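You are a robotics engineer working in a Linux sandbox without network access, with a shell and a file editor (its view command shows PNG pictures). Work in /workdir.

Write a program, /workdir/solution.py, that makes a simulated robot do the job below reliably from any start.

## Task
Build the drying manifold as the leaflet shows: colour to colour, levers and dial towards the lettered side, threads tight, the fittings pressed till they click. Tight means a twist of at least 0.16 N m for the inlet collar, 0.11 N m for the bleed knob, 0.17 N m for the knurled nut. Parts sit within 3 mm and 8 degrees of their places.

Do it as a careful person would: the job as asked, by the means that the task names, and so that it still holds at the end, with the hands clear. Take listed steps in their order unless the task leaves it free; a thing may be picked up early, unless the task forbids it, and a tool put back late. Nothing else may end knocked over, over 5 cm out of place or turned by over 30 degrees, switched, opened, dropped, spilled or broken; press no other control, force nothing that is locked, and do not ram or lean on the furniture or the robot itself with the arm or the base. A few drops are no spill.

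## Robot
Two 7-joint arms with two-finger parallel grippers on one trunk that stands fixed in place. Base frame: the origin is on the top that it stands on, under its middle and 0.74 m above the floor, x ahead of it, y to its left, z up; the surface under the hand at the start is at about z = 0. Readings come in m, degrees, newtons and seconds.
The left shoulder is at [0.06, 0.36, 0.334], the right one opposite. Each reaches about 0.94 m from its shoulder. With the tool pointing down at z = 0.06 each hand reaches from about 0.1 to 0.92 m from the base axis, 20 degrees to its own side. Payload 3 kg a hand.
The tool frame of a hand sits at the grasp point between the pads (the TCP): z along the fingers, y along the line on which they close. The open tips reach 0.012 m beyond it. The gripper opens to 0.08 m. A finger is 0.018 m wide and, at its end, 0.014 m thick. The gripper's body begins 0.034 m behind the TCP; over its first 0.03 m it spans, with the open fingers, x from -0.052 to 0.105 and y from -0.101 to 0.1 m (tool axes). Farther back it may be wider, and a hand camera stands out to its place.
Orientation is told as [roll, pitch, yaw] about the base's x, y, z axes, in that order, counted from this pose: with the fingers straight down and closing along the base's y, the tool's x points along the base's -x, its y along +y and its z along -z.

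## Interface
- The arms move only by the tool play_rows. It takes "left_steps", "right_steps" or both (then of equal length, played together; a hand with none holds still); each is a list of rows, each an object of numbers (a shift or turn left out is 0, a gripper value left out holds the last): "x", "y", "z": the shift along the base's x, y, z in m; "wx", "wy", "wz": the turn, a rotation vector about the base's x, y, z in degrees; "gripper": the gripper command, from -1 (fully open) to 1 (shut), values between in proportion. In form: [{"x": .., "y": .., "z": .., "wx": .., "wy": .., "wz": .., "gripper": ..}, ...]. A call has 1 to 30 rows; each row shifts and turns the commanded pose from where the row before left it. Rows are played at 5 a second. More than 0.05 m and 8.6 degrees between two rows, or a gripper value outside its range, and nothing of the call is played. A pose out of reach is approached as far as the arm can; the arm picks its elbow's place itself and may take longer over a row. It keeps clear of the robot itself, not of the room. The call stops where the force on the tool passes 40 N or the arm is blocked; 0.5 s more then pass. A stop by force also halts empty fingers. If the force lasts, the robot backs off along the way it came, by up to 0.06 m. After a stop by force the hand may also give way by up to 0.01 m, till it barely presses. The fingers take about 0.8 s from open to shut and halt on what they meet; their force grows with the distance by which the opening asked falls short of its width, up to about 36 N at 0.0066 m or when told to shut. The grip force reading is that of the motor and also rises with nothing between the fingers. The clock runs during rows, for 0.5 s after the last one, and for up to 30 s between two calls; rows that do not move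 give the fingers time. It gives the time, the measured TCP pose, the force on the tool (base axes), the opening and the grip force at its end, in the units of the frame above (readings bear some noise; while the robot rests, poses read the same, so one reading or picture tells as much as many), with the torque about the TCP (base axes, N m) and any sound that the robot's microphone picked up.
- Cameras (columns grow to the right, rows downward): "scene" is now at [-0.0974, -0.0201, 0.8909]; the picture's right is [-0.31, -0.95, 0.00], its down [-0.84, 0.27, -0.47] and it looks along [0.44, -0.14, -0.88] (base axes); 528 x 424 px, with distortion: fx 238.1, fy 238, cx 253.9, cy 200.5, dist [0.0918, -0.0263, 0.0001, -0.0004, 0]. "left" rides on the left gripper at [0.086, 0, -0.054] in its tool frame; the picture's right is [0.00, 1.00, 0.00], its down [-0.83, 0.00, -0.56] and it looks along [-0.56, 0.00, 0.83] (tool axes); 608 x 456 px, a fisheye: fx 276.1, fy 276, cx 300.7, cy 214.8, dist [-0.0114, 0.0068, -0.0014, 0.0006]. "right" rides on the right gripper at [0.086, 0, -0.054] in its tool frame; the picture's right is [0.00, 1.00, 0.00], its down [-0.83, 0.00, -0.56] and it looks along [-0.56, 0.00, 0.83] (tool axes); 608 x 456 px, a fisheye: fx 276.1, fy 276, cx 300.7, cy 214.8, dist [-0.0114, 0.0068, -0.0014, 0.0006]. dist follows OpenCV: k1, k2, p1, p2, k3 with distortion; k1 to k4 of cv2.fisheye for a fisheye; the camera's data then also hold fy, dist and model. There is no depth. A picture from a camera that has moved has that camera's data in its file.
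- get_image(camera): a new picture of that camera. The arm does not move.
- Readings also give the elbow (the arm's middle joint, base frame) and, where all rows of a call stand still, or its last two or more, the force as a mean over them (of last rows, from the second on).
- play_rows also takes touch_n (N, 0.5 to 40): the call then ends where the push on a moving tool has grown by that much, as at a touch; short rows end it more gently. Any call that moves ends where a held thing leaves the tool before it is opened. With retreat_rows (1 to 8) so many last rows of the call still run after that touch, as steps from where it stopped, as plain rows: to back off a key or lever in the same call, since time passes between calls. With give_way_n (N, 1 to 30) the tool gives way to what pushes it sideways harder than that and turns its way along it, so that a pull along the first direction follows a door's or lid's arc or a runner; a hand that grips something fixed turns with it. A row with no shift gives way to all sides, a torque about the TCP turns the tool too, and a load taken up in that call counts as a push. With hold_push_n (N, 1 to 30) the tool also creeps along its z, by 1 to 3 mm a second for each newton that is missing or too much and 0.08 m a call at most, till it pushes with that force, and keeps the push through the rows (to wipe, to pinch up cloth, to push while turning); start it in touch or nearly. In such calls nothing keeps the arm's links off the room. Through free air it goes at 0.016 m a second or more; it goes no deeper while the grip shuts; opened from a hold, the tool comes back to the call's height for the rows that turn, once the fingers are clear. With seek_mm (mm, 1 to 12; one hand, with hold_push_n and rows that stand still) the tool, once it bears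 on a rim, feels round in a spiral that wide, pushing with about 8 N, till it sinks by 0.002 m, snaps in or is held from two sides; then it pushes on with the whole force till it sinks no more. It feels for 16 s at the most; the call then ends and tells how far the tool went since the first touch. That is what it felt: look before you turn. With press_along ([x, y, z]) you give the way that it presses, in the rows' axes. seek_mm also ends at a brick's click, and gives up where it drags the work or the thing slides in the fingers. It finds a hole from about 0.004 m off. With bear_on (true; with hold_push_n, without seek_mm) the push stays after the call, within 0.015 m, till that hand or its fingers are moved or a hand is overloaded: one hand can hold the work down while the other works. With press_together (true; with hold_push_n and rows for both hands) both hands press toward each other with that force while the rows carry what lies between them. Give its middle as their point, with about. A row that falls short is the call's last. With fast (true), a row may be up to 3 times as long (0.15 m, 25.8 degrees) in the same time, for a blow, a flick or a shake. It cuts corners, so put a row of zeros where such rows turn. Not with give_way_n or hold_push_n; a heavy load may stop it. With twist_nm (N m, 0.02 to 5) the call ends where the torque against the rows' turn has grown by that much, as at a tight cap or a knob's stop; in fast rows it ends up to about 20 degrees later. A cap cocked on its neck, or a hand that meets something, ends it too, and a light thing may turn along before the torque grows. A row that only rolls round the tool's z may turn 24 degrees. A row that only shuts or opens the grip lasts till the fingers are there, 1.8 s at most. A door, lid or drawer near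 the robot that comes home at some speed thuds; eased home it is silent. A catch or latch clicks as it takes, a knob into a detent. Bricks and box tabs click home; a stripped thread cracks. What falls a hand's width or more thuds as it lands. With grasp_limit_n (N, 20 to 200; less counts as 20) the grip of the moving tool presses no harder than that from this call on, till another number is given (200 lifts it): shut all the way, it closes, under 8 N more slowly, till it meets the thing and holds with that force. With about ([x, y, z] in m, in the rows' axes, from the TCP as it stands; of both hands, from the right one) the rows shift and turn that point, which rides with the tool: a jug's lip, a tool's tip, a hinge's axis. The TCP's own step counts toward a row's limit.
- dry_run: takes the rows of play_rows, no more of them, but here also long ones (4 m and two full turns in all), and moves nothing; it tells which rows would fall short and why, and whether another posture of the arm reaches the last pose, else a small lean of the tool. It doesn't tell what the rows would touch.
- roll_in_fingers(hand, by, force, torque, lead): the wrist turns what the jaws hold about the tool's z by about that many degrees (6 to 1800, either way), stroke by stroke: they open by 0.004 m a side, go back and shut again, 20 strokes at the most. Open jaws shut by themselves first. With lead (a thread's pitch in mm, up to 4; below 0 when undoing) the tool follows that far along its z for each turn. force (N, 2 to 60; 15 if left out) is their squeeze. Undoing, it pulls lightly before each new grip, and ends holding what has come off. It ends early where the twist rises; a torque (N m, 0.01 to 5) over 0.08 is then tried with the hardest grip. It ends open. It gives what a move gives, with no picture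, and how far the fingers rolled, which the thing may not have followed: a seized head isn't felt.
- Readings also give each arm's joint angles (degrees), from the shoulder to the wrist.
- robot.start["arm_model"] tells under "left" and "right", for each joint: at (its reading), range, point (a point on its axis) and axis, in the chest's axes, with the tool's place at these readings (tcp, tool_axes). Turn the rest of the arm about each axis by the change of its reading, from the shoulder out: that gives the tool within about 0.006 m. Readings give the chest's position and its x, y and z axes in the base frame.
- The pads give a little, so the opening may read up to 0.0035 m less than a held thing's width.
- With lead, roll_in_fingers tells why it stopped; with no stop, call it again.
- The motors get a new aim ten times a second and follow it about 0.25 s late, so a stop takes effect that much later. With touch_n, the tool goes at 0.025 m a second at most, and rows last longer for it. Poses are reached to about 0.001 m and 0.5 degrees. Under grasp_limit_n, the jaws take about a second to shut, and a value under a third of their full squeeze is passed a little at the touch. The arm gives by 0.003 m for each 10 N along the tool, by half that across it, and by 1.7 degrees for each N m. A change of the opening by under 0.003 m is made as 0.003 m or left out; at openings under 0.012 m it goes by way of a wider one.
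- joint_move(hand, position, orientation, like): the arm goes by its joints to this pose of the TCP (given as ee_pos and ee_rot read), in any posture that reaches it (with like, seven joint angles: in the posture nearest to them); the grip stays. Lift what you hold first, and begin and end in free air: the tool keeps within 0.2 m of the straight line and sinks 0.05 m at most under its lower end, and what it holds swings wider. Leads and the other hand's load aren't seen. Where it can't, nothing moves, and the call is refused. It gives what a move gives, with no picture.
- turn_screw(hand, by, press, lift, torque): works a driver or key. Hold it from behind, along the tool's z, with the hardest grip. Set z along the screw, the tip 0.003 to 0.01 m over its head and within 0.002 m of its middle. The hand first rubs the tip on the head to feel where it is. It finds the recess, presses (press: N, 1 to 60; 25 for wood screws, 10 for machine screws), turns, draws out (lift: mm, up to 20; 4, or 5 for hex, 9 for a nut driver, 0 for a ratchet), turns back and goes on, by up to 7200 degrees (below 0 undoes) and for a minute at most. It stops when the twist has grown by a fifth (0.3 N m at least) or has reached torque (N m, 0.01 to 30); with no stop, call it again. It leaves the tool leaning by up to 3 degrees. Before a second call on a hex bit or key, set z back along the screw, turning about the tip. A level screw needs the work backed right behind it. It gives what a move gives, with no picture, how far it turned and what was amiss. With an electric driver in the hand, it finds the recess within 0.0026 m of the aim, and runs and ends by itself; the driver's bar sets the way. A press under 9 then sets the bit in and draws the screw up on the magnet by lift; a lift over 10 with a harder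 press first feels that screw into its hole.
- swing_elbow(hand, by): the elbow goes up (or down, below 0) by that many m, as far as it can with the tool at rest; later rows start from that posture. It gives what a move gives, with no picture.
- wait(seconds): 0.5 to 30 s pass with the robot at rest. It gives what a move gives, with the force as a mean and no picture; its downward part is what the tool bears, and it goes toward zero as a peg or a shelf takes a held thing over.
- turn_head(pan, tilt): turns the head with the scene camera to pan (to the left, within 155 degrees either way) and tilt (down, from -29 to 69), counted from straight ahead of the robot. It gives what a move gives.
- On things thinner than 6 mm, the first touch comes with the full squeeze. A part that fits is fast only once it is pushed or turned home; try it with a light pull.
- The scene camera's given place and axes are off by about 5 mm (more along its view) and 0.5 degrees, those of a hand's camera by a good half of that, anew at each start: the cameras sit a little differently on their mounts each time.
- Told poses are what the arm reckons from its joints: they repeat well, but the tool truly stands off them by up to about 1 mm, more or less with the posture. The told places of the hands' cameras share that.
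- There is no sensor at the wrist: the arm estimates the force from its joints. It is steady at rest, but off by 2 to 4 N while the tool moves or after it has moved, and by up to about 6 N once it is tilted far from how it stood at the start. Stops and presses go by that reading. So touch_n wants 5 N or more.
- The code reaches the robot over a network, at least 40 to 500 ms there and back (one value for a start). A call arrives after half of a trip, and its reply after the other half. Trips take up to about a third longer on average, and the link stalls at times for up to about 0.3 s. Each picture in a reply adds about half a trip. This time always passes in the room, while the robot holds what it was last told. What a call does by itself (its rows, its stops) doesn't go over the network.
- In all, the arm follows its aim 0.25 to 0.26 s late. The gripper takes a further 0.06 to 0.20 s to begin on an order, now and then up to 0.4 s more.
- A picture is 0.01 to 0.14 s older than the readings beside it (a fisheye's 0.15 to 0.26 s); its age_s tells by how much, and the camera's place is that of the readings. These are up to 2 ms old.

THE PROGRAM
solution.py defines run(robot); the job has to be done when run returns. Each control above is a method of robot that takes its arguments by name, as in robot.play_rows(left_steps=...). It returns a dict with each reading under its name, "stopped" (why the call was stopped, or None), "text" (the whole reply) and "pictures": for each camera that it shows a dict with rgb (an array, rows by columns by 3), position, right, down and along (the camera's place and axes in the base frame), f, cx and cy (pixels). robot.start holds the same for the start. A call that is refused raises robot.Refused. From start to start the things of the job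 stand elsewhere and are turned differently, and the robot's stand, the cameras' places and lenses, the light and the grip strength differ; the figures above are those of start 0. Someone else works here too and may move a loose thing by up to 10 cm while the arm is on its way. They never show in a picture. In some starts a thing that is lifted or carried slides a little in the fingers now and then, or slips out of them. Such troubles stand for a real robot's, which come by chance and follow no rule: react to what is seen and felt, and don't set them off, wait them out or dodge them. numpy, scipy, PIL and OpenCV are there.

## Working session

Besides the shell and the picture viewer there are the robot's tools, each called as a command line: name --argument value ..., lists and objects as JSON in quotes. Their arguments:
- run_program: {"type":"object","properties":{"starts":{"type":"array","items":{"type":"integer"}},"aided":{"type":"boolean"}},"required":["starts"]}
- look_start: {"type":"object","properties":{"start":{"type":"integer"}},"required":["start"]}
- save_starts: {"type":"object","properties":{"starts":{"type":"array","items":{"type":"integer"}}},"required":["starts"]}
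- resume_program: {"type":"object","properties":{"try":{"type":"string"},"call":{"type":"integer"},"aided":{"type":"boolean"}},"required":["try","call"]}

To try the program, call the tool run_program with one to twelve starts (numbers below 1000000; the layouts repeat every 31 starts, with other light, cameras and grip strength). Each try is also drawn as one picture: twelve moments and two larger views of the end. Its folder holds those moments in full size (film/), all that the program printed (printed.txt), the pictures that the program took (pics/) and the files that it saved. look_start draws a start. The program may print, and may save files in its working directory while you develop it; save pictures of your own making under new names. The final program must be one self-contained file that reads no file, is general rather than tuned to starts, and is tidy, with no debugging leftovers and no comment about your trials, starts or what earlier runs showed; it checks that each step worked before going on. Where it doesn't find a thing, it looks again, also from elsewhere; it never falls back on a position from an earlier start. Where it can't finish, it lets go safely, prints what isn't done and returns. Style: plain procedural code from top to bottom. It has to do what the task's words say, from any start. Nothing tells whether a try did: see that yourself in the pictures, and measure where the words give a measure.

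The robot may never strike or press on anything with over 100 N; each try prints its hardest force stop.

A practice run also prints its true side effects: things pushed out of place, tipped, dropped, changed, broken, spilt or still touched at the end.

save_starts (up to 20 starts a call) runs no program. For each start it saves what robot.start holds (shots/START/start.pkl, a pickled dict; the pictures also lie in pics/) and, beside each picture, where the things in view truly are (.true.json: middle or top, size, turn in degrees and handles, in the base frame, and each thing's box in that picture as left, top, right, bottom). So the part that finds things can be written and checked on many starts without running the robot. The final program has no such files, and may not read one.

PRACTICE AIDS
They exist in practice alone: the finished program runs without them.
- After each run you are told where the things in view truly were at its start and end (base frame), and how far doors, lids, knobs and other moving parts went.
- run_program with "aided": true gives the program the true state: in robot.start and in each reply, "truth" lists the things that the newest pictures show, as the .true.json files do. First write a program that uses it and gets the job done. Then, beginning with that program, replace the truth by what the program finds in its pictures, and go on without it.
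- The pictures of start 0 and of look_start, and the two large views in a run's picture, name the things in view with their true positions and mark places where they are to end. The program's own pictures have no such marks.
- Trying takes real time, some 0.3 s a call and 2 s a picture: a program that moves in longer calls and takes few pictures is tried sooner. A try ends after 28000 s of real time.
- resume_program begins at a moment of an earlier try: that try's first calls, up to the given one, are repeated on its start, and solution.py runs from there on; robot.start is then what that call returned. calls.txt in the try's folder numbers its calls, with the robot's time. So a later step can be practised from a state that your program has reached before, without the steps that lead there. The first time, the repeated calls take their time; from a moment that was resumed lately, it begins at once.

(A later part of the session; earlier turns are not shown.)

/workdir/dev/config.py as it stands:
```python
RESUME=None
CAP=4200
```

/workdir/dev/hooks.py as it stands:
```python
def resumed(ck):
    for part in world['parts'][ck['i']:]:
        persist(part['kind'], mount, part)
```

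```bash
cd /workdir && cat dev/parts/70_work.py
```

```text
# ---------------------------------------------------------------- handling

def gripping(hand, across):
    return -4 * MM < width(hand) - across < 2 * MM


def empty(hand):
    return width(hand) < 3 * MM


def carry(hand, goal, onward=()):
    travel(hand, goal, None, onward)
    require(gripping(hand, held_by(hand)['width']), 'it left the fingers')


def take(hand, part, grip):
    """Shuts the fingers on a resting part, after a last look from just above it."""
    shape, pose = SHAPES[part['kind']], part['pose']
    goal = pose @ grip['pose']
    again = any(apart(goal, earlier)[0] < 0.02 for _, earlier in part['tried'])
    part['tried'].append((hand, goal))
    park(OTHER[hand])
    travel(hand, backed(goal, 0.05), grip['opening'], [goal])
    views, screens = [photograph(hand)], near(surroundings(part), centre(part), 0.12)
    seen = refine(shape, pose, views, screens, (2 * MM, 2 * MM, 1e-6, 1e-3, 1e-3, 3), (5, 3, 2))
    if likeness(shape, seen, views, screens)[0] > 0.2:
        pose, goal = seen, seen @ grip['pose']
    else:
        require(again, 'it is no longer there')
    feel(hand, backed(goal, 0.035))
    require(feel(hand, goal), 'the fingers met something')
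    move(hand, [goal], touch_n=6)
    jaws(hand, 0)
    if not (gripping(hand, grip['width']) or grip['end'] == 'any' and 7 * MM < width(hand) < grip['width']):
        if empty(hand):
            world['misses'].append(centre(part))
            part.update(last=centre(part), pose=None, seater=None, rolled=0)
        jaws(hand, grip['opening'])
        raise Setback('the fingers did not close on it')
    hold = inverse(tool(hand)) @ pose
    hold[1, 3] = inverse(grip['pose'])[1, 3]
    part.update(hand=hand, hold=hold, width=grip['width'], last=centre(part), rested=pose, pose=None, set_down=False)


def pick(hand, part, grip):
    take(hand, part, grip)
    lifted = raised(tool(hand), 0.04)
    move(hand, [lifted if allowed(hand, [lifted]) else backed(tool(hand), 0.05)])
    require(not empty(hand), 'it left the fingers')


def release(part):
    """Opens the fingers a little and draws the hand back."""
    hand = part['hand']
    pose = tool(hand) @ part['hold']
    jaws(hand, min(max(width(hand), part['width'] - MM) + 0.01, 0.08))
    part.update(hand=None, pose=pose)
    move(hand, [backed(tool(hand), 0.05)])


def put_down(part):
    hand = part['hand']
    goal = laydown(hand, part)
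    travel(hand, raised(goal, 0.04), None, [goal])
    require(not empty(hand), 'it left the fingers')
    feel(hand, raised(goal, 5 * MM))
    creep(hand, raised(goal, -MM), 5)
    release(part)
    part['set_down'] = True


def push(part, hand, start, step, on_top=False):
    """Moves a part towards the open with the shut fingers: pushes it with their side, or bears on it and draws it along."""
    part['tried'].append((hand, start))
    park(OTHER[hand])
    travel(hand, backed(start, 0.05), 0, [start, shift(step) @ start])
    feel(hand, backed(start, 0.03))
    require(feel(hand, start), 'the fingers met something')
    if on_top:
        play(hand, still(4) + rows_along(start, [shift(step) @ start], 3 * MM), hold_push_n=5)
    else:
        feel(hand, shift(step) @ start, 7)
    part['pose'] = shift((0.5 if on_top else 0.8) * (tool(hand) - start)[:3, 3] * (1, 1, 0)) @ part['pose']
    eased = raised(tool(hand), 7 * MM) if on_top else shift(-0.1 * step) @ tool(hand)
    move(hand, [eased, backed(eased, 0.05)])


def free(part):
    """Moves a part into the open; if no hand gets at it, moves a neighbour away or pushes the part out."""
    first, stroke = way_out(part)
    if stroke:
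        push(part, *stroke)
        return
    if first is not part:
        locate(first)
    taking = any_taking(first, surroundings(first))
    require(taking, 'no hand can get at it')
    pick(taking[0], first, taking[1])
    put_down(first)


def regard(part, views, give):
    """Corrects the pose of a part in the fingers, which can slide and turn only between their faces."""
    shape, at = SHAPES[part['kind']], tool(part['hand'])
    hands = [each for hand in HANDS for each in placed(hand_shape(width(hand)), tool(hand))[:2]]
    pose = at @ part['hold']
    axes = frame(pose[:3, 3], pose[:3, 2], cross(at[:3, 1], pose[:3, 2]))
    pose = refine(shape, pose, views, hands, give, (8, 6, 4), axes)
    pose = refine(shape, aimed(shape, pose, views, hands, 45), views, hands, give, (4, 3, 2), axes)
    part['hold'] = inverse(at) @ pose
    return likeness(shape, pose, views, hands)[0]


def hand_over(part):
    """Passes a part that is held by its foot to the other hand, which takes it by its top."""
    giver, taker = part['hand'], OTHER[part['hand']]
    found = meeting(giver, part, part['hold'])
    require(found, 'the hands cannot meet')
    give, grip = found
    carry(giver, give, [backed(give, 0.06)])
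    meet = give @ part['hold'] @ grip['pose']
    travel(taker, backed(meet, 0.12), grip['width'] + 0.012, [meet])
    require(move(taker, [backed(meet, 0.05)]), 'the hands cannot meet')
    seen = regard(part, [photograph(taker), photograph(giver)], (3 * MM, MM, 3 * MM, 1, 6, 10))
    require(seen > FAINT, 'it has turned in the fingers')
    pose = tool(giver) @ part['hold']
    move(taker, [backed(pose @ grip['pose'], 0.03)])
    require(feel(taker, pose @ grip['pose'], 8), 'the hands cannot meet')
    move(taker, [pose @ grip['pose']], touch_n=8)
    hold = inverse(tool(taker)) @ pose
    jaws(taker, 0)
    if not gripping(taker, grip['width']):
        jaws(taker, grip['width'] + 0.012)
        raise Setback('the other hand did not close on it')
    jaws(giver, part['width'] + 0.012)
    part.update(hand=taker, hold=hold, width=grip['width'], rested=shift(part['rested'][:3, 3]))
    move(giver, [backed(tool(giver), 0.06)])
    park(giver)


def tidy(part):
    """Looks for the other parts that have slipped from the fingers, and takes away those that lie on the block."""
    for other in world['parts']:
        if other is not part and other['tried'] and not other['seater']:
            if other['pose'] is None or over_block(centre(other)):
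                locate(other)
                if over_block(centre(other)):
                    free(other)


def fetch(part):
    """Gets a part into a hand, held by its top."""
    tidy(part)
    for _ in range(6):
        locate(part)
        for hand in HANDS if part['tried'] else ():
            park(hand)
        chosen = plan(part)
        if chosen:
            pick(chosen[0], part, chosen[1])
            if not straight(chosen[1]):
                hand_over(part)
            return
        free(part)
    raise Setback('no hand can get at it')


def prepare(part):
    """Moves a part into the open now if it would be hard to take in its turn."""
    for _ in range(5):
        if part['pose'] is not None and part['score'] > SURE and in_its_turn(part, part['pose'], easy_to_take):
            return
        locate(part)
        if in_its_turn(part, part['pose'], easy_to_take):
            return
        free(part)


# ---------------------------------------------------------------- mounting

# How far above its seat (mm) each part meets the rim, and how far where it rests once it has gone in.
ENTRIES = {'filter': (24, 0), 'collar': (26, 6), 'eye': (21, 0), 'nut': (17, 8), 'knob': (12, 9)}
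PUSH_FIT = (13, 5)
# For each thread: the turn (degrees) that it takes, half a stroke, and the fingertips' level (mm).
THREADS = {'collar': (1080, 60, 41), 'nut': (2150, 33, 10), 'knob': (2150, 60, 15)}


def rise(part):
    """How far the held part's foot is above its seat."""
    return (tool(part['hand']) @ part['hold'])[2, 3] - seat_of(part)[2, 3]


def bear_down(hand, force):
    """Presses along the tool till it sinks no more."""
    for _ in range(4):
        before = tool(hand)[2, 3]
        play(hand, still(5), hold_push_n=force)
        if before - tool(hand)[2, 3] < 3 * MM:
            return


def ease(hand):
    """Takes the load off the tool where it stands, so that it doesn't jerk the part when the fingers open."""
    play(hand, still(7), hold_push_n=4, give_way_n=4)


def seated_parts(*but):
    return [each for part in world['parts'] if part['seater'] and part['pose'] is not None
            and not any(part is other for other in but) for each in body(part)]


def peck(part, level):
    """Sets a part down anew round the spot where it met the rim, till it sinks; rubbing would turn what it stands on."""
    hand = part['hand']
    above = raised(tool(hand), 2 * MM)
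    offsets = [turn(UP, 137.5 * index)[:3, 0] * (1, 0.6, 0) * MM * np.sqrt(index) for index in range(2, 14)]
    for offset in offsets + [0 * UP]:
        if rise(part) > level:
            move(hand, [raised(tool(hand), 2 * MM), above @ shift(offset)])
            bear_down(hand, 7)


def enter(part):
    """Lowers the held part into its place, feeling for it where it lands on the rim."""
    hand, kind = part['hand'], part['kind']
    rim, rest = np.array(ENTRIES.get(kind, PUSH_FIT)) * MM
    if seating(hand, part, part['hold']) is None:
        park(hand)
    spin = seating(hand, part, part['hold'])
    require(spin is not None, 'its seat is out of reach')
    for reach in (4, 6, 8):
        part['hold'] = squared(kind, part['hold'])
        goal = seat_of(part) @ turn(UP, spin) @ inverse(part['hold'])
        carry(hand, raised(goal, 0.105 - seat_of(part)[2, 3]), [goal])
        views = [photograph(hand)]
        sight_block(views, seated_parts() + placed(SHAPES[kind], tool(hand) @ part['hold']))
        regard(part, views, (0.3 * MM, 0.5 * MM, 0.5 * MM, 0.1, 0.5, 5))
        part['hold'] = squared(kind, part['hold'])
        goal = seat_of(part) @ turn(UP, spin) @ inverse(part['hold'])
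        feel(hand, raised(goal, rim + 5 * MM))
        creep(hand, raised(goal, -2 * MM), 6)
        bear_down(hand, 7)
        if family(kind) == 'tail':
            peck(part, (rim + rest) / 2)
        if rise(part) > (rim + rest) / 2:
            play(hand, still(10), hold_push_n=8, seek_mm=reach)
        require(gripping(hand, part['width']), 'it left the fingers')
        if rise(part) < (rim + rest) / 2:
            part['seater'] = hand
            return
    raise Setback('it did not go in')


def rolling(angle, step):
    count = int(abs(angle) / step) + 1
    return [{'wz': float(angle / count)} for _ in range(count)]


def wind(part, middle, half, step, twist):
    """Takes a new grip on a threaded part and turns it on, from half degrees before the middle to as many beyond it.

    Tells whether the twist rose by that much."""
    hand = part['hand']
    pull = np.array(state['reading'][hand + '_ft_force']) * (1, 1, 0)
    jaws(hand, part['width'] + 8 * MM)
    offset, off_turn = gap(tool(hand), middle)
    settling = row_of(offset * (0, 0, 0.5) + pull * 0.1 * MM * (length(pull) > 4), off_turn * (0.5, 0.5, 0))
    play(hand, [settling] + rolling(half + off_turn[2], 23) + [gripper(0)])
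    if not gripping(hand, part['width']):
        jaws(hand, 0)
    require(gripping(hand, part['width']), 'the fingers did not close on it')
    stopped = play(hand, rolling(-2 * half, step) + still(2), twist_nm=twist)['stopped']
    part['rolled'] += half - gap(middle, tool(hand))[1][2]
    return 'torque' in str(stopped)


def screw(part):
    """Turns a threaded part in strokes that clear its neighbours, short ones at the end, and tells whether it got tight."""
    hand, (turns, half, level) = part['hand'], THREADS[part['kind']]
    pose = tool(hand) @ part['hold']
    foot = np.r_[pose[:2, 3], seat_of(part)[2, 3]]
    middle = frame(foot + UP * (level + 12) * MM, -UP, tool(hand)[:3, 0])
    jaws(hand, part['width'] + 8 * MM)
    require(feel(hand, middle, 8), 'the fingers met something')
    part['hold'] = inverse(middle) @ frame(foot, UP, pose[:3, 0])
    firm, last = 0, max(part['rolled'], turns) + 0.4 * turns
    while firm < 3 and part['rolled'] < last:
        ending = firm or turns - 2 * half < part['rolled'] < turns + 150
        firm = firm + 1 if wind(part, middle, *((12, 12.5, 0.2) if ending else (half, 23, 0.3))) else 0
    return firm == 3 and part['rolled'] > 0.8 * turns


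def press(part):
    """Presses a fitting till it clicks; if it doesn't, rocks it between the fingers' faces, as it may sit askew."""
    hand = part['hand']
    for force, rock in ((26, 0), (30, 0), (28, 4), (28, 4), (28, -12), (28, -4)):
        if not state['clicked']:
            pivot = shift(UP * ((inverse(tool(hand)) @ seat_of(part))[2, 3] - 9 * MM))
            rocked = tool(hand) @ pivot @ turn(SIDEWAYS, rock) @ inverse(pivot)
            play(hand, rows_along(tool(hand), [rocked], 0.4 * MM) + still(9), hold_push_n=force, give_way_n=4)
    ease(hand)


def inspect(part, views):
    """Fits the pose of a part in its seat to the views and tells how well they show it there."""
    shape = SHAPES[part['kind']]
    sight_block(views, seated_parts())
    screens = near(surroundings(part), seat_of(part)[:3, 3], 0.12)
    pose = aimed(shape, frame(seat_of(part)[:3, 3], UP, part['pose'][:3, 0]), views, screens, 90)
    levels = np.arange(0, 0.013, MM)[:, None] * UP
    pose = shift(levels[likeness(shape, pose, views, screens, levels).argmax()]) @ pose
    poses = [pose] + [pose @ turn(UP, 180)] * (part['kind'] == 'gauge')
    poses = [refine(shape, each, views, screens, (0.3 * MM, 0.3 * MM, 2 * MM, 0.01, 0.01, 8), (5, 4, 3, 2)) for each in poses]
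    part['pose'] = max(poses, key=lambda each: likeness(shape, each, views, screens)[0])
    return likeness(shape, part['pose'], views, screens)[0]


def close_views(part):
    """Views of a part in its seat; of a valve, from the side of its lever."""
    return look_at(centre(part), side=seat_of(part)[:3, 0] * (family(part['kind']) == 'valve'))


def askew(part):
    """By how many degrees a lever or the dial misses the lettered side."""
    return heading((inverse(seat_of(part)) @ part['pose'])[:3, 0]) if family(part['kind']) in ('valve', 'gauge') else 0


def regain(part):
    """Takes hold of a part in its seat again: turns a fitting that has clicked the right way, draws out what is loose."""
    inspect(part, close_views(part))
    hand, error = part['seater'], askew(part)
    if family(part['kind']) not in FLATS:
        spin = seating(hand, part, part['hold']) or 0
        part['pose'] = frame(part['pose'][:3, 3], UP, (seat_of(part) @ turn(UP, spin))[:3, 0])
    grip = grip_at(part['kind'], 'top', frame(0 * UP, -UP, inverse(part['hold'])[:3, 0]))
    under_tail = family(part['kind']) == 'valve' and world['parts'][-1]['mounted']
    take(hand, part, dict(grip, pose=raised(grip['pose'], 9 * MM * under_tail), opening=grip['width'] + 9 * MM))
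    if state['clicked']:
        play(hand, rolling(-error, 3) + still(2))
    elif not play(hand, [{'z': MM}] * 12, touch_n=6)['stopped']:
        part.update(seater=None, rolled=0, drawn=part['drawn'] + 1)
        require(part['drawn'] % 2, 'it may sit askew in the fingers')


def mount(part):
    """Puts a part in its place, makes it fast and checks it; called again, it goes on from what it finds."""
    kind = part['kind']
    if part['seater']:
        regain(part)
    else:
        fetch(part)
    if not part['seater']:
        state['clicked'] = False
        enter(part)
    if kind in ENTRIES:
        ease(part['hand'])
    else:
        press(part)
    tight = kind not in THREADS or screw(part)
    release(part)
    inspect(part, close_views(part) if kind == 'gauge' else [photograph(part['seater'])])
    require(tight, 'it is not tight')
    require(kind in ENTRIES or state['clicked'], 'it has not clicked')
    require(abs(askew(part)) < 4, 'it does not face the lettered side')
    part.update(pose=frame(seat_of(part)[:3, 3], UP, part['pose'][:3, 0]), mounted=True)


def straighten(valve):
    """Checks a valve's lever once the tails are on, and turns it back if it has gone round."""
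    inspect(valve, close_views(valve))
    if abs(askew(valve)) > 4.5:
        valve['mounted'], state['clicked'] = False, True
        mount(valve)
    valve['mounted'] = True


def recover():
    """Lets go of what a hand still holds, where that is safe, and takes the hands away."""
    for hand in HANDS:
        part = held_by(hand)
        if part and part['seater']:
            release(part)
        elif part and empty(hand):
            part.update(hand=None, last=tool(hand)[:3, 3] * (1, 1, 0) + UP * 0.02)
    for hand in sorted(HANDS, key=lambda hand: held_by(hand) is not None):
        if held_by(hand):
            put_down(held_by(hand))
        else:
            move(hand, [backed(tool(hand), 0.05)])
        park(hand)


def persist(name, action, *arguments):
    """Tries a step till it works, a few times at most, and tells whether it did."""
    for attempt in range(7):
        try:
            if attempt > 0:
                recover()
            if attempt == 4:
                survey()
            action(*arguments)
            return True
        except Exception as trouble:
            print(f'{name}: {trouble}')
    return False


def kit():
    """The parts in the leaflet's order, each with its seat in the block's frame; x points to the lettered side."""
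    steps = [('filter', BACK_ROW, BORE, -16), ('collar', BACK_ROW, BORE, 0), ('eye', BACK_ROW, np.mean(STUDS), 0)]
    steps += [('nut', BACK_ROW, y, 4) for y in STUDS]
    steps += [('knob', BACK_ROW, KNOB_HOLE, -12), ('gauge', BACK_ROW, GAUGE_HOLE, -13)]
    steps += [('stopper', PORT_ROW, y, -13) for colour, y in PORTS if colour == 'black']
    steps += [(f'{colour} {name}', PORT_ROW, y, z) for name, z in (('valve', -13), ('tail', 22))
              for colour, y in PORTS if colour != 'black']
    return [dict(kind=kind, seat=shift(np.array(place) * MM) @ turn(UP, 180), pose=None, last=None, hand=None,
                 seater=None, mounted=False, set_down=False, tried=[], rolled=0, drawn=0) for kind, *place in steps]


def run(robot):
    state.update(robot=robot, reading=robot.start, clicked=False)
    read_arms(robot.start)
    world.update(parts=kit(), cloths=[])
    if persist('survey', survey):
        for part in world['parts']:
            if not persist(part['kind'], prepare, part):
                persist('letting go', recover)
        if all(persist(part['kind'], mount, part) for part in world['parts']):
            for part in world['parts']:
                if family(part['kind']) == 'valve':
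                    persist(part['kind'], straighten, part)
    persist('letting go', recover)
    missing = [part['kind'] for part in world['parts'] if not part['mounted']]
    print('Not done: ' + ', '.join(missing) if missing else 'The manifold is built.')
```

```bash
cd /workdir && cat dev/parts/60_plan.py
```

```text
# ---------------------------------------------------------------- choosing grips

# How each part is taken near its top and near its foot: the level (mm) that the fingers may reach, and its width there.
GRIPS = {'filter': ((27, 36), (21, 36)), 'collar': ((35, 34), (21, 56)), 'eye': ((40, 16), (34, 38)),
         'nut': ((10, 25), (5.5, 16)), 'knob': ((14, 26), (10, 7)), 'gauge': ((43, 18), (22, 14)),
         'stopper': ((18.5, 20), (11, 11.6)), 'valve': ((30, 20), (11, 11.6)), 'tail': ((28, 12), (21, 17))}
LEANS = [*range(-180, 180, 15), 34, 56, 124, 146, -34, -56, -124, -146]
PUSH, FARTHEST = 0.035, 0.785
PAD = np.array([(x, 0, z) for x in (-9, 9) for z in (-6, 12)]) * MM
FLATS = {'valve': [AHEAD], 'gauge': [SIDEWAYS, -SIDEWAYS], 'eye': [SIDEWAYS, -SIDEWAYS]}
SPINS = {'valve': [0], 'gauge': [0], 'eye': [0, 180], 'nut': [90, -90]}


def grip_at(kind, end, rotation):
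    """A grip near the top or the foot of a part, with the tool turned like this in the part's frame."""
    limit, across = np.array(GRIPS[family(kind)][end == 'foot']) * MM
    reach = apply(rotation, PAD)[:, 2]
    lever_hidden = family(kind) == 'valve' and end == 'top' and rotation[0, 0] < 0
    return dict(end=end, width=across, risk=3 * lever_hidden,
                pose=raised(rotation, limit - (reach.max() if end == 'foot' else reach.min())))


def upright(part):
    return abs(part['pose'][2, 2]) > 0.7


def square_grips(part):
    """The grips from above that lie flat against a part."""
    shape, up = SHAPES[part['kind']], part['pose'][2, :3]
    yaws = range(0, 360, 15) if upright(part) else (heading(up), heading(up) + 180)
    if part['kind'] in ('eye', 'gauge'):
        yaws = range(0, 360, 90)
    turns = [turn(UP, yaw) @ turn(SIDEWAYS, lean) @ FINGERS_DOWN for yaw in yaws for lean in LEANS]
    grips = [grip_at(part['kind'], end, each) for each in turns if each[:3, 2] @ up < -0.55 for end in ('top', 'foot')]
    return [grip for grip in grips if abs(clearance(placed(hand_shape(grip['width']), grip['pose']), shape)) < 0.8 * MM]


def pinches(part):
    """Grips across a lying part at any angle; it may turn in them, so they serve only to move it.

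    Aslant, they are safe only near the part's middle."""
    middle = apply(part['pose'], SHAPES[part['kind']][0]['corners'].mean(axis=0))
    grid = level_grid(middle, 0.07, 0.07, MM)
    footprint = grid[heights(body(part), grid) > 0]
    grips = []
    for yaw, offset in itertools.product(range(0, 360, 15), (0, 4, -4, 9, -9, 16, -16)):
        axes = tool_down(middle, yaw) @ shift(AHEAD * offset * MM)
        points = apply(inverse(axes), footprint)
        between = points[abs(points[:, 0]) < 10 * MM, 1]
        if len(between) > 80 and np.ptp(between) < 0.071:
            slant = abs(axes[:3, 1] @ part['pose'][:3, 2])
            risk = 3 + abs(offset) * (0.1 + 0.5 * slant) + 1.5 * (0.7 < slant < 0.95)
            centred = inverse(part['pose']) @ axes @ shift(SIDEWAYS * (between.min() + between.max()) / 2)
            grips += [dict(end='any', width=np.ptp(between) + MM, risk=risk, pose=centred @ turn(SIDEWAYS, lean))
                      for lean in range(-45, 46, 15)]
    return grips


def room_at(pose, opening, solid):
    """The room round the open hand at this pose and on its way there; below 0 where it would touch something."""
    shape = hand_shape(opening)
    if clearance(placed(shape, pose), solid) < 0.7 * MM:
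        return -1
    return min(clearance(placed(shape, each), solid) for each in (raised(pose, 8 * MM), backed(pose, 0.025), backed(pose, 0.05)))


def fitted(grip, part, solid):
    """The grip clear of the ground, opened as wide and set as deep as there is room for; or None."""
    pose, shape = part['pose'] @ grip['pose'], body(part)
    if clearance(placed(hand_shape(grip['width'] + 5 * MM), raised(pose, 8 * MM)), solid) < 0:
        return None
    for slack, shallower in np.array([(14, 0), (9, 0), (9, 3), (5, 0), (5, 3), (9, 9.5)]) * MM:
        opening = min(grip['width'] + slack, 0.08)
        tips = apply(pose, corners_of(hand_shape(opening)[:2]))
        lift = max(0, (heights(supports(), tips) + 1.5 * MM - tips[:, 2]).max()) + shallower
        goal = raised(pose, lift)
        tall = upright(part) and corners_of(shape)[:, 2].max() - tips[:, 2].min() - lift > 8 * MM
        deep = lift < 8.6 * MM if shallower < 4 * MM else tall
        room = room_at(goal, opening, solid) if deep else -1
        if room > min(3 * MM, slack / 4) and clearance(placed(hand_shape(opening), goal), shape) > 1.5 * MM:
            cost = (22 - min(room / MM, 8) - (slack - shallower) / MM) / 3
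            return dict(grip, pose=inverse(part['pose']) @ goal, opening=opening, cost=cost)
    return None


def takings(part, grips, solid):
    """Those of these grips with which a hand can take a part where it rests, the best first."""
    solid = near(solid, centre(part), 0.25) + TABLE
    strains = {hand: strain(hand, centre(part)) for hand in HANDS}
    queue = sorted((grip['risk'] + angle_between(grip['pose'][:3, 2], -part['pose'][2, :3]) / 12, index, '', grip)
                   for index, grip in enumerate(grips))
    while queue:
        cost, index, hand, grip = heapq.heappop(queue)
        if hand:
            if route(hand, backed(part['pose'] @ grip['pose'], 0.05), [part['pose'] @ grip['pose']]):
                yield hand, grip
            continue
        grip = fitted(grip, part, solid)
        for hand in HANDS if grip else ():
            goal = part['pose'] @ grip['pose']
            total = cost + grip['cost'] + sum(1 + 4 * (other == hand and apart(goal, pose)[1] < 25)
                                              for other, pose in part['tried'] if apart(goal, pose)[0] < 0.025)
            rank = total + 8 * (strains[hand] - min(strains.values())) + (1 + goal[0, 0]) / 4
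            if total < 15 and strains[hand] < 0.42:
                heapq.heappush(queue, (rank, index, hand, dict(grip, cost=total)))


def any_taking(part, solid):
    """The best hand and grip with which to move a part at all, or None."""
    return next(takings(part, square_grips(part) + ([] if upright(part) else pinches(part)), solid), None)


def neighbours(part, within):
    """The loose parts round this one; first those that are near and tall."""
    loose = [other for other in world['parts'] if other is not part and other['pose'] is not None and not other['seater']]
    return sorted((other for other in loose if length(centre(other) - centre(part)) < within),
                  key=lambda other: length(centre(other) - centre(part)) - 2 * centre(other)[2])[:4]


def in_the_way(part):
    """The loose parts that keep the hands from this one."""
    others = neighbours(part, 0.14)
    for count in range(1, len(others) + 1):
        taking = any_taking(part, surroundings(part, *others[:count]))
        if taking:
            goal = part['pose'] @ taking[1]['pose']
            return [other for other in others[:count] if room_at(goal, taking[1]['opening'], body(other)) < 3 * MM]
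    return []


def pushes(part, solid, ways):
    """The steps in which a part can slide, each with how near it stays to what stands round it."""
    shape = body(part)
    axis, grid = np.array([each['corners'].mean(axis=0) for each in shape]), level_grid(centre(part), 0.12, 0.12, 4 * MM)
    above = heights(solid, grid) - corners_of(shape)[:, 2].min()
    walls, tall = grid[above > 4 * MM][:, :2], np.minimum(above[above > 4 * MM], 0.1)
    for way in ways:
        steps = [turn(UP, way)[:3, 0] * PUSH * share for share in (0.25, 0.5, 0.75, 1)]
        steps = list(itertools.takewhile(lambda step: clearance(placed(shape, shift(0.7 * step + 4 * MM * UP)), fixtures()) > -MM, steps))
        room = [(length((axis + step)[:, None, :2] - walls) - 0.4 * tall).min(initial=0.06) for step in [0] + steps]
        if len(steps) > 1 and room[-1] > room[0] + MM:
            yield -np.mean(room[1:]) / MM, way, length(steps[-1])


def stroking(part, start, step, solid):
    """The hand that can make this step with its fingers shut, with the step; None if there is none or it has been tried."""
    if all(clearance(placed(hand_shape(0), shift(step * by) @ start), solid) > MM for by in (0.5, 1)):
        for hand in sorted(HANDS, key=lambda hand: strain(hand, start[:3, 3])):
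            tried = any(other == hand and apart(start, pose)[0] < 8 * MM for other, pose in part['tried'])
            if not tried and route(hand, backed(start, 0.05), [start, shift(step) @ start]):
                return hand, start, step
    return None


def pushing(part):
    """The hand, its pose beside a part and the step with which it pushes the part farthest into the open; or None."""
    shape, solid = body(part), near(surroundings(part), centre(part), 0.25) + TABLE
    corners = np.vstack([corners_of(shape), shape[0]['corners'].mean(axis=0)])
    options = sorted((cost + abs(slant) / 8 + abs(aside) / 4 + abs(lean) / 8, way, far, slant, aside, roll, lean)
                     for (cost, way, far), slant, aside, roll, lean in itertools.product(
                         pushes(part, solid, range(0, 360, 15)), (0, 15, -15, 30, -30), (0, 8, -8, 16, -16), range(0, 360, 90), (0, 20, -20)))
    for _, way, far, slant, aside, roll, lean in options:
        step, toward = turn(UP, way)[:3, 0] * far, turn(UP, way + slant)
        start = tool_down(corners[-1] + toward[:3, 1] * aside * MM, way + slant + roll, lean)
        tips = apply(start, corners_of(FINGERS)[corners_of(FINGERS)[:, 2] > 0])
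        own, fingers = (apply(inverse(toward), points) for points in (corners, tips))
        beside = np.maximum(fingers[:, 1].min() - own[:, 1], own[:, 1] - fingers[:, 1].max())
        if beside[-1] > 0:
            continue
        back = toward[:3, 0] * (own[beside <= 0, 0].min() - fingers[:, 0].max() - 3.5 * MM)
        floor = heights(supports(), np.vstack([tips + back + step * by for by in (0, 0.5, 1)])).max() + 1.5 * MM
        start = shift(back + UP * (floor - tips[:, 2].min())) @ start
        on_end = abs(toward[:3, 0] @ part['pose'][:3, 2]) > 0.9 and beside[-1] < -4 * MM
        if floor < (corners[:, 2].max() - 2 * MM if on_end else corners[-1, 2] + 3 * MM) and room_at(start, 0, solid + shape) > MM:
            stroke = stroking(part, start, step, solid)
            if stroke:
                return stroke
    return None


def rolling_out(part):
    """The hand, its pose on top of a lying part and the step with which it rolls or drags the part sideways; or None."""
    shape, solid = body(part), near(surroundings(part), centre(part), 0.25) + TABLE
    crest = np.r_[shape[0]['corners'].mean(axis=0)[:2], corners_of(shape[:1])[:, 2].max()]
    ways = [] if upright(part) else sorted(pushes(part, solid, heading(part['pose'][:3, 2]) + np.array([90, -90])))
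    for (_, way, _), (roll, sole), aside in itertools.product(ways, ((90, 28), (270, 28), (0, 18), (180, 18)), (0, 7, -7)):
        axes = turn(UP, way)[:3, :3]
        start = tool_down(crest + axes @ (4 - sole / 2, aside, 13.5) * MM, way + roll)
        stroke = room_at(start, 0, solid + shape[1:]) > MM and stroking(part, start, axes[:, 0] * 2 * (sole - 8) * MM, solid)
        if stroke:
            return stroke + (True,)
    return None


def way_out(part):
    """The part to move first so as to free this one, with the stroke for it if it is not to be taken."""
    taking = any_taking(part, surroundings(part))
    easy = taking and taking[1]['cost'] < 7
    stroke = rolling_out(part) if not easy and family(part['kind']) in ('tail', 'stopper') else None
    if taking or stroke:
        return part, stroke
    for other in in_the_way(part) + neighbours(part, 0.06):
        if any_taking(other, surroundings(other)):
            return other, None
    racked = upright(part) and on_rack(heights(supports(), centre(part)[None])[0])
    stroke = None if racked else pushing(part) or rolling_out(part)
    if stroke:
        return part, stroke
    for other in neighbours(part, 0.14):
        if not other['tried'] and any_taking(other, surroundings(other)):
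            return other, None
    raise Setback('no hand can get at it')


def squared(kind, hold):
    """The pose in the hand of a part that is held by its top: midway between the fingers and with its flats against them."""
    x = hold[:3, 0] if family(kind) == 'valve' else SIDEWAYS * np.sign(hold[1, 0]) if kind in FLATS else AHEAD
    return frame(hold[:3, 3] * (1, 0, 1), hold[:3, 2] * (1, 0, 1), x)


def seating(hand, part, hold):
    """The best turn about its seat for a part held like this, or None; a plan leaves some reach to spare."""
    if part['hand'] != hand and outreach(hand, seat_of(part)[:3, 3]) > FARTHEST:
        return None
    solid = near(surroundings(part), seat_of(part)[:3, 3], 0.25)
    opening = (GRIPS[family(part['kind'])][0][1] + 9) * MM
    half = THREADS[part['kind']][1] if part['kind'] in THREADS else 10
    options = []
    for spin in SPINS.get(family(part['kind']), range(-180, 180, 15)):
        goal = seat_of(part) @ turn(UP, spin) @ inverse(squared(part['kind'], hold))
        room = room_at(goal, opening, solid)
        if room > MM:
            options.append((goal[0, 0] - min(room / MM, 10), spin, goal))
    return next((spin for _, spin, goal in sorted(options, key=lambda option: option[0])
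                 if route(hand, raised(goal, 0.06), [goal @ turn(UP, by * half) for by in (0, 0.5, 1, 0, -0.5, -1)], tight=True)), None)


def meeting(giver, part, hold):
    """The giving hand's pose and the other hand's grip for handing a part over, or None."""
    kind, gives = part['kind'], inverse(hold)
    solid = surroundings(part) + TABLE
    takes = [grip_at(kind, 'top', frame(0 * UP, -UP, x)) for x in FLATS.get(family(kind), [gives[:3, 1], -gives[:3, 1]])]
    takes = [grip for grip in takes if seating(OTHER[giver], part, inverse(grip['pose'])) is not None and clearance(
        placed(hand_shape(grip['width'] + 0.012), grip['pose']), placed(hand_shape(GRIPS[family(kind)][1][1] * MM), gives)) > MM]
    pair = frame(gives[:3, 3], gives[:3, 2] + UP, gives[:3, 2] - UP + 0.01 * gives[:3, 0])
    facing = frame(0 * UP, SIDEWAYS * (1 if giver == 'right' else -1), -UP)
    for roll, yaw, ahead, grip in itertools.product((0, 20, -20, 45, -45, 90, -90, 135, -135, 180), (0, 25, -25), (0.38, 0.46), takes):
        pose = shift([ahead, 0, 0.22]) @ turn(UP, yaw) @ turn(SIDEWAYS, roll) @ facing @ inverse(pair)
        give, take = pose @ gives, pose @ grip['pose']
        hands = placed(hand_shape(0.04), give) + placed(hand_shape(0.04), take)
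        if (max(give[2, 2], take[2, 2]) < 0.1 and clearance(hands, solid) > 0.02 and route(giver, give, [backed(give, 0.06)])
                and route(OTHER[giver], backed(take, 0.12), [take])):
            return give, grip
    return None


def straight(grip):
    return grip['end'] == 'top' and grip['pose'][2, 2] < -0.999


def by_foot(grip):
    return grip['end'] == 'foot' and grip['pose'][2, 2] > -0.01 and grip['pose'][2, 0] < 0.01


def plan(part):
    """The hand and grip with which a part gets to its seat, straight or by way of the other hand; or None."""
    grips = square_grips(part)
    for hand, grip in itertools.islice(takings(part, filter(straight, grips), surroundings(part)), 8):
        if seating(hand, part, inverse(grip['pose'])) is not None:
            return hand, grip
    for hand, grip in itertools.islice(takings(part, filter(by_foot, grips), surroundings(part)), 8):
        if meeting(hand, part, inverse(grip['pose'])):
            return hand, grip
    return None


def in_its_turn(part, pose, question):
    """The answer to a question about a part at this pose, once the parts before it are mounted."""
    poses = [other['pose'] for other in world['parts']]
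    for other in itertools.takewhile(lambda other: other is not part, world['parts']):
        other['pose'] = seat_of(other)
    part['pose'] = pose
    answer = question(part)
    for other, before in zip(world['parts'], poses):
        other['pose'] = before
    return answer


def easy_to_take(part):
    taking = any_taking(part, surroundings(part))
    return taking is not None and taking[1]['cost'] < 7


def free_spots(part):
    """Level places within both arms' reach, the roomiest first."""
    grid = level_grid(np.array([0.36, 0, 0]), 0.2, 0.3, 5 * MM)
    grid[..., 2] = heights(surroundings(part), grid)
    flat = cv2.morphologyEx(np.float32(grid[..., 2]), cv2.MORPH_GRADIENT, np.ones((3, 3))) < MM
    room = 5 * MM * cv2.distanceTransform(np.uint8(flat & (grid[..., 2] < BOARD_TOP + MM)), cv2.DIST_L2, 5)
    worth = (np.minimum(room, 0.045) - 0.15 * length(grid - (0.26, 0, 0)) + 0.05) * (room > 0.02)
    for hand in HANDS:
        worth *= outreach(hand, grid) > 0.29
    spots = []
    for index in np.argsort(-worth.ravel())[:(worth > 0).sum()]:
        spot = grid.reshape(-1, 3)[index]
        if len(spots) < 20 and all(length((spot - other)[:2]) > 0.035 for other in spots + [part['last']]):
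            spots.append(spot)
    return spots


def laydown(hand, part):
    """Where this hand can put its part down, lying as it did, so that it is easy to take again; at worst its old place."""
    shape, hold, solid = SHAPES[part['kind']], part['hold'], surroundings(part) + TABLE
    opening = min(np.ptp(apply(hold, corners_of(shape))[:, 1]) + 8 * MM, 0.08)
    options = []
    for spot, yaw in itertools.product(free_spots(part), (0, 90, -90, 180, 45, -45, 135, -135)):
        pose = resting(shape, turn(UP, yaw) @ shift(-part['rested'][:3, 3]) @ part['rested'], spot)
        goal = pose @ inverse(hold)
        goal = raised(goal, max(0, spot[2] + 1.5 * MM - apply(goal, corners_of(hand_shape(opening)))[:, 2].min()))
        if (room_at(goal, opening, solid) > 3 * MM and clearance(placed(shape, raised(pose, 0.012)), solid) > 0.01
                and route(hand, raised(goal, 0.04), [goal, backed(goal, 0.05), raised(backed(goal, 0.05), 0.1)])):
            chosen = in_its_turn(part, pose, plan)
            options.append((chosen[1]['cost'] if chosen else 99, goal))
            if options[-1][0] < 2 or len(options) == 16:
                break
    return min(options, key=lambda option: option[0], default=(0, part['rested'] @ inverse(hold)))[1]
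```

```bash
cd /workdir && cat runs/038_start218/printed.txt | head -30; awk '{print $1,$2,$4}' runs/038_start218/calls.txt | awk 'BEGIN{p=""} {if($3!=p){if(p!="")printf "%s-%s(%s..%s) %s x%d\n", s,l,ts,tl,p,n; s=$1;ts=$2;n=0;p=$3} n++; l=$1; tl=$2} END{printf "%s-%s %s\n", s,l,p}' | grep -E "play_rows x([2-9][0-9]|[0-9]{3})"; cat dev/main.py | head -120
```

```text
red tail: the hands cannot meet
red tail: out of reach
red tail: out of reach
red tail: out of reach
red tail: out of reach
red tail: out of reach
red tail: out of reach
letting go: out of reach
letting go: out of reach
letting go: out of reach
letting go: out of reach
letting go: out of reach
letting go: out of reach
letting go: out of reach
Not done: red tail, blue tail, yellow tail, green tail
231-280(398.3..496.9) play_rows x50
386-484(669.4..851.4) play_rows x99
512-639(890.8..1108.0) play_rows x128
668-750(1153.2..1310.1) play_rows x83


# ======== development wrapper
import pickle, time, os, sys
exec(open('/workdir/dev/config.py').read())
np.set_printoptions(suppress=True, linewidth=200, precision=1)
LOG = open('log.txt', 'w', buffering=1); T0 = time.time(); D = dict(n=0, pics=0, truth=[], part=None)
NAMES = {'filter': 'pleated filter', 'collar': 'inlet collar', 'eye': 'hanging eye', 'nut': 'knurled nut', 'knob': 'bleed knob', 'gauge': 'pressure gauge', 'stopper': 'blanking stopper'}
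def log(*a): print(*a, file=LOG)
_print = print
def print(*a, **k):
    _print(*a, **k)
    if 'file' not in k:
        log('!!', *a)
        e = sys.exc_info()[1]
        if e is not None and not isinstance(e, Setback):
            import traceback; log(traceback.format_exc())
            if 'Refused' not in type(e).__name__: raise SystemExit
class Proxy:
    def __init__(s, r): s.r = r; s.start = r.start; s.Refused = r.Refused
    def __getattr__(s, name):
        def call(**k):
            if time.time() - T0 > CAP or os.path.exists('/workdir/dev/STOP'): log('CAP'); raise SystemExit
            if name == 'joint_move': log('   joints before', joints(k['hand']).round(), tool(k['hand'])[:3, 3] * 1000)
            r = getattr(s.r, name)(**k); D['n'] += 1
            if name == 'get_image': D['truth'] = r.get('truth', []); D['pics'] += 1
            special = {a: b for a, b in k.items() if a not in ('left_steps', 'right_steps', 'touch_n', 'camera')}
            if name == 'dry_run':
                if 'every row is in reach' not in r: log('   dry_run:', r['text'][:150].replace('\n', ' '))
            elif 'fell short' in r.get('text', '') or 'fall short' in r.get('text', '') or 'short by' in r.get('text', ''):
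                h = k.get('hand') or ('left' if 'left_steps' in k else 'right')
                log(f"   #{D['n']} SHORT {h[0]} p{np.array(r[h + '_ee_pos']) * 1000} q{np.array(r[h + '_joint angles']).round()}", [l[:200] for l in r['text'].split('\n') if 'short' in l][:1])
            elif r.get('stopped') or special or r.get('heard'):
                h = k.get('hand') or ('left' if 'left_steps' in k else 'right')
                extra = {a: b for a, b in r.items() if not a.startswith(('left_', 'right_', 'chest', 'head')) and a not in ('t', 'text', 'pictures', 'truth', 'stops so far') and 'joints allow' not in a and not a.startswith('row ') and b is not None}
                log(f"   #{D['n']} {name} {h[0]} {special or ''} {extra} p{np.array(r[h + '_ee_pos']) * 1000} f{r[h + '_ft_force']} m{r[h + '_moment'][2]} w{r[h + '_width'] * 1000:.1f}")
            return r
        return call
def versus(part):
    n = NAMES.get(part['kind'], part['kind'].replace('tail', 'hose tail'))
    pose = tool(part['hand']) @ part['hold'] if part['hand'] else part['pose']
    ts = [t for t in D['truth'] if t['name'] == n]
    if pose is None: return f'nopose true {[t["centre"] for t in ts]}'
    c = apply(pose, middle_of(SHAPES[part['kind']])); out = f"at {c * 1000} tilt {angle_between(pose[:3, 2], UP):.0f}"
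    if not ts: return out
    t = min(ts, key=lambda t: length(c - t['centre']))
    out += f" err {(c - t['centre']) * 1000} true tilt {t['tilt']}"
    if family(part['kind']) in FLATS and t['tilt'] < 20: out += f" yaw {heading(pose[:3, 0]):.0f} true {(t['yaw'] + 90) % 360 - 180}"
    return out
def wrap(name, before=None, after=None):
    f = globals()[name]
    def g(*a, **k):
        if before: before(*a)
        r = f(*a, **k)
        if after: after(r, *a)
        return r
    globals()[name] = g
def checkpoint(tag, part):
    i = [p is part for p in world['parts']].index(True)
    log(f"== {tag} {i} {part['kind']} call {D['n']} t {state['reading']['t']:.0f} real {time.time() - T0:.0f}")
    pickle.dump(dict(world=world, cameras=cameras, arms=arms, n=D['n'], i=i, tag=tag), open(f"ck_{D['n']}.pkl", 'wb'))
def dump(tag, part, views, **more):
    keep = ('rgb', 'told', 'pose', 'hand', 'camera', 'model', 'dist', 'f', 'fy', 'cx', 'cy')
    pickle.dump(dict(views=[{k: v[k] for k in keep} for v in views], world=world, cameras=cameras, i=[p is part for p in world['parts']].index(True),
                     reading={k: v for k, v in state['reading'].items() if k not in ('pictures', 'truth')}, truth=D['truth'], **more), open(f"{tag}_{D['pics']:03d}.pkl", 'wb'))
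wrap('photograph', None, lambda r, c: D.update(view=r))
wrap('mount', lambda p: checkpoint('mount', p))
wrap('survey', None, lambda r: log('survey', [f"{p['kind']} {p.get('score', 0):.2f}" for p in world['parts'] if p.get('score', 0) < 0.55], f"t {state['reading']['t']:.0f} real {time.time() - T0:.0f}"))
wrap('free', lambda p: checkpoint('free', p))
wrap('confirm', lambda p, v: dump('confirm', p, v), lambda r, p, v: log(f" confirm {p['kind']} pic{D['pics']} n{len(v)} {p.get('score', 0):.2f}", versus(p)))
wrap('take', lambda h, p, g: log(f" take {p['kind']} {h} {g['end']} w{g['width'] * 1000:.0f} o{g['opening'] * 1000:.0f} cost {g.get('cost', 0):.1f} lean {angle_between((p['pose'] @ g['pose'])[:3, 2], -UP):.0f}"),
     lambda r, h, p, g: log(f"  taken pic{D['pics']} w{width(h) * 1000:.1f}"))
wrap('push', lambda p, h, s, st, sink=0: log(f" push {p['kind']} {h} {s[:3, 3] * 1000} step {st * 1000} sink {sink} lean {angle_between(s[:3, 2], -UP):.0f}"))
wrap('regard', lambda p, v, g: (dump('regard', p, v), log('  regard before', versus(p))), lambda r, p, v, g: log(f"  regard after pic{D['pics']} {r:.2f}", versus(p)))
wrap('hand_over', None, lambda r, p: log(f"  handed w{width(p['hand']) * 1000:.1f}"))
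wrap('enter', None, lambda r, p: log(f"  entered rise {rise(p) * 1000:.1f}"))
wrap('screw', None, lambda r, p: log(f"  screwed {r} rolled {p['rolled']:.0f}"))
wrap('release', lambda p: log(f"  release rise {rise(p) * 1000:.1f}"))
wrap('inspect', None, lambda r, p, v: (dump('inspect', p, v), log(f"  inspect pic{D['pics']} {r:.2f} rise {(p['pose'] - seat_of(p))[2, 3] * 1000:.1f}", versus(p))))
wrap('put_down', lambda p: log(f"  put down {p['kind']} w{width(p['hand']) * 1000:.1f}"))
wrap('regain', lambda p: log(f" regain {p['kind']} askew {askew(p):.1f} clicked {state['clicked']}"))
wrap('sight_block', None, lambda r, v, s: log('  block', world['block'][:2, 3] * 1000, f"{heading(world['block'][:3, 0]):.1f}", [(t['centre'], t['yaw']) for t in D['truth'] if t['name'] == 'manifold block']))
exec(open('/workdir/dev/hooks.py').read())
_run = run
def run(robot):
    robot = Proxy(robot)
    try:
        if RESUME:
            state['clicked'] = False; ck = pickle.load(open(RESUME, 'rb')); world.update(ck['world']); cameras.update(ck['cameras']); arms.update(ck['arms'])
            state.update(robot=robot, reading=robot.wait(seconds=0.5)); D['n'] = ck['n'] + 1
            resumed(ck)
        else:
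            _run(robot)
    finally:
        log(f"cpu {time.process_time():.0f}")
        log(f"== end call {D['n']} t {state['reading']['t']:.0f} real {time.time() - T0:.0f}")
```

```bash
cd /workdir && sed -n '370,492p' runs/038_start218/calls.txt | awk '{printf "%s:%.1f:%s ", $1, $2-p, substr($4,1,4); p=$2} END{print ""}'; echo; sed -n '500,645p' runs/038_start218/calls.txt | awk '{printf "%s:%.1f:%s ", $1, $2-p, substr($4,1,4); p=$2} END{print ""}'; ls runs/038_start218/pics | grep png | tr '\n' ' '; grep -n "STUDS\|BORE\b" dev/parts/15_shapes.py; python dev/lg.py 037_start211 | grep -n "screwed\|== mount" | head -20
```

```text
370:642.7:dry_ 371:5.8:play 372:3.6:play 373:0.1:get_ 374:1.8:play 375:2.6:play 376:1.2:play 377:1.4:play 378:0.1:dry_ 379:1.2:play 380:0.1:dry_ 381:0.2:dry_ 382:0.1:dry_ 383:3.8:play 384:2.2:play 385:0.1:get_ 386:2.4:play 387:1.7:play 388:1.6:play 389:6.5:play 390:2.0:play 391:1.3:play 392:1.2:play 393:1.0:play 394:2.0:play 395:1.6:play 396:1.4:play 397:2.4:play 398:2.8:play 399:2.2:play 400:2.2:play 401:2.8:play 402:2.0:play 403:2.4:play 404:2.4:play 405:2.0:play 406:2.4:play 407:1.6:play 408:1.2:play 409:2.2:play 410:1.6:play 411:1.2:play 412:2.2:play 413:1.7:play 414:1.2:play 415:2.2:play 416:1.6:play 417:1.2:play 418:2.4:play 419:2.0:play 420:1.2:play 421:2.2:play 422:1.6:play 423:1.2:play 424:2.4:play 425:2.4:play 426:2.0:play 427:2.2:play 428:1.6:play 429:1.2:play 430:2.4:play 431:1.6:play 432:1.3:play 433:2.4:play 434:1.6:play 435:1.2:play 436:2.4:play 437:2.4:play 438:1.9:play 439:2.2:play 440:1.6:play 441:1.3:play 442:2.4:play 443:2.0:play 444:1.4:play 445:2.4:play 446:1.7:play 447:1.2:play 448:2.2:play 449:1.6:play 450:1.2:play 451:2.5:play 452:1.2:play 453:1.4:play 454:2.0:play 455:1.4:play 456:1.3:play 457:2.2:play 458:1.6:play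 459:1.7:play 460:2.4:play 461:3.2:play 462:2.0:play 463:2.1:play 464:1.9:play 465:1.2:play 466:2.3:play 467:1.7:play 468:1.3:play 469:2.0:play 470:1.6:play 471:1.2:play 472:2.2:play 473:2.4:play 474:2.0:play 475:2.2:play 476:1.0:play 477:1.2:play 478:1.7:play 479:1.3:play 480:1.2:play 481:2.0:play 482:1.4:play 483:1.2:play 484:1.4:play 485:0.1:get_ 486:1.1:dry_ 487:0.2:dry_ 488:3.0:play 489:0.0:get_ 490:0.2:dry_ 491:0.2:dry_ 492:6.2:play 

500:876.4:play 501:2.4:play 502:1.2:play 503:1.5:play 504:0.0:dry_ 505:1.2:play 506:0.2:dry_ 507:0.1:dry_ 508:0.1:dry_ 509:3.0:play 510:2.2:play 511:0.1:get_ 512:2.4:play 513:2.4:play 514:1.6:play 515:2.0:play 516:1.2:play 517:1.3:play 518:1.0:play 519:2.1:play 520:1.6:play 521:1.1:play 522:2.3:play 523:2.3:play 524:2.0:play 525:2.2:play 526:2.0:play 527:1.2:play 528:2.4:play 529:1.6:play 530:1.7:play 531:2.2:play 532:2.0:play 533:1.2:play 534:2.2:play 535:1.5:play 536:1.2:play 537:2.2:play 538:2.6:play 539:2.0:play 540:2.2:play 541:2.0:play 542:1.2:play 543:2.4:play 544:1.7:play 545:1.2:play 546:2.3:play 547:1.6:play 548:1.2:play 549:2.2:play 550:1.6:play 551:1.4:play 552:2.4:play 553:1.6:play 554:1.2:play 555:2.3:play 556:1.5:play 557:1.2:play 558:2.2:play 559:1.4:play 560:1.2:play 561:2.0:play 562:2.0:play 563:1.2:play 564:2.2:play 565:1.6:play 566:1.2:play 567:2.4:play 568:1.7:play 569:1.2:play 570:2.2:play 571:1.6:play 572:1.2:play 573:2.2:play 574:1.6:play 575:1.2:play 576:2.2:play 577:1.6:play 578:1.2:play 579:2.2:play 580:1.7:play 581:1.2:play 582:2.4:play 583:1.6:play 584:1.2:play 585:2.2:play 586:2.0:play 587:1.2:play 588:2.2:play 589:1.7:play 590:1.2:play 591:2.4:play 592:2.0:play 593:1.4:play 594:2.4:play 595:1.6:play 596:1.2:play 597:2.2:play 598:2.4:play 599:1.9:play 600:2.4:play 601:1.6:play 602:1.3:play 603:2.2:play 604:1.6:play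 605:1.2:play 606:2.2:play 607:1.2:play 608:1.4:play 609:1.6:play 610:1.8:play 611:1.2:play 612:2.0:play 613:2.1:play 614:1.2:play 615:2.1:play 616:1.7:play 617:1.2:play 618:2.2:play 619:1.6:play 620:1.2:play 621:2.2:play 622:1.6:play 623:1.3:play 624:2.0:play 625:1.4:play 626:1.2:play 627:2.2:play 628:1.4:play 629:1.2:play 630:2.0:play 631:1.1:play 632:1.2:play 633:2.0:play 634:1.1:play 635:1.2:play 636:1.4:play 637:1.1:play 638:1.3:play 639:1.4:play 640:0.1:get_ 641:1.5:dry_ 642:4.6:play 643:0.1:dry_ 644:5.4:play 645:0.1:get_ 
000_left.png 000_right.png 000_scene.png 006_scene.png 010_left.png 013_left.png 017_left.png 020_left.png 024_left.png 027_left.png 031_left.png 035_left.png 041_right.png 045_right.png 048_right.png 052_right.png 055_right.png 059_right.png 062_right.png 066_right.png 078_left.png 083_left.png 090_left.png 1013_right.png 1014_left.png 1028_right.png 1037_right.png 1042_right.png 1049_left.png 1056_left.png 1070_right.png 1071_left.png 1087_right.png 1095_right.png 1101_left.png 1106_left.png 1112_left.png 1124_left.png 1133_left.png 1138_right.png 1142_right.png 1148_right.png 1161_left.png 1162_right.png 116_right.png 1178_left.png 1186_left.png 1192_right.png 1199_left.png 1208_right.png 121_right.png 1237_left.png 1244_right.png 1255_left.png 1268_right.png 1269_left.png 1284_right.png 1293_right.png 1298_left.png 129_right.png 1302_left.png 1312_left.png 1334_right.png 1342_left.png 1355_right.png 135_right.png 141_right.png 165_right.png 170_right.png 178_right.png 204_left.png 208_left.png 215_left.png 228_left.png 235_left.png 240_left.png 244_left.png 250_left.png 263_left.png 318_left.png 322_left.png 327_left.png 333_left.png 345_left.png 353_left.png 357_left.png 362_left.png 381_right.png 401_left.png 405_left.png 415_left.png 427_left.png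 532_left.png 536_left.png 540_left.png 547_left.png 559_left.png 692_left.png 697_right.png 701_right.png 708_right.png 720_right.png 806_right.png 810_right.png 814_right.png 821_right.png 833_right.png 844_right.png 849_right.png 855_left.png 860_left.png 866_left.png 887_left.png 891_left.png 903_left.png 918_right.png 919_left.png 933_right.png 941_right.png 945_right.png 949_right.png 956_right.png 979_left.png 985_right.png 998_left.png 88:BORE, STUDS, GAUGE_HOLE, KNOB_HOLE = 112, (50, -34), -78, -124
94:BLOCK = BLOCK_FACE + [drum(23.5, (0, 8), 'black', (BACK_ROW, BORE))] + [
95:    drum(2.4, (0, 21), 'mirror', (BACK_ROW, y)) for y in STUDS]
20:== mount 0 filter call 145 t 290 real 986
30:== mount 1 collar call 183 t 372 real 1065
40: screwed True rolled 1075
43:== mount 2 eye call 262 t 507 real 1236
61:== mount 3 nut call 328 t 628 real 1352
70:== mount 3 nut call 356 t 678 real 1397
76:== mount 3 nut call 396 t 751 real 1457
83:== mount 3 nut call 437 t 821 real 1515
103: screwed True rolled 2188
106:== mount 4 nut call 677 t 1212 real 1974
118: screwed True rolled 2188
121:== mount 5 knob call 844 t 1511 real 2343
131: screwed True rolled 2183
134:== mount 6 gauge call 947 t 1721 real 2608
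146:== mount 7 stopper call 987 t 1789 real 2688
161:== mount 7 stopper call 1055 t 1907 real 2775
183:== mount 8 stopper call 1203 t 2202 real 3086
204:== mount 9 red valve call 1292 t 2356 real 3228
221:== mount 10 blue valve call 1348 t 2460 real 3332
244:== mount 11 yellow valve call 1439 t 2623 real 3471
```

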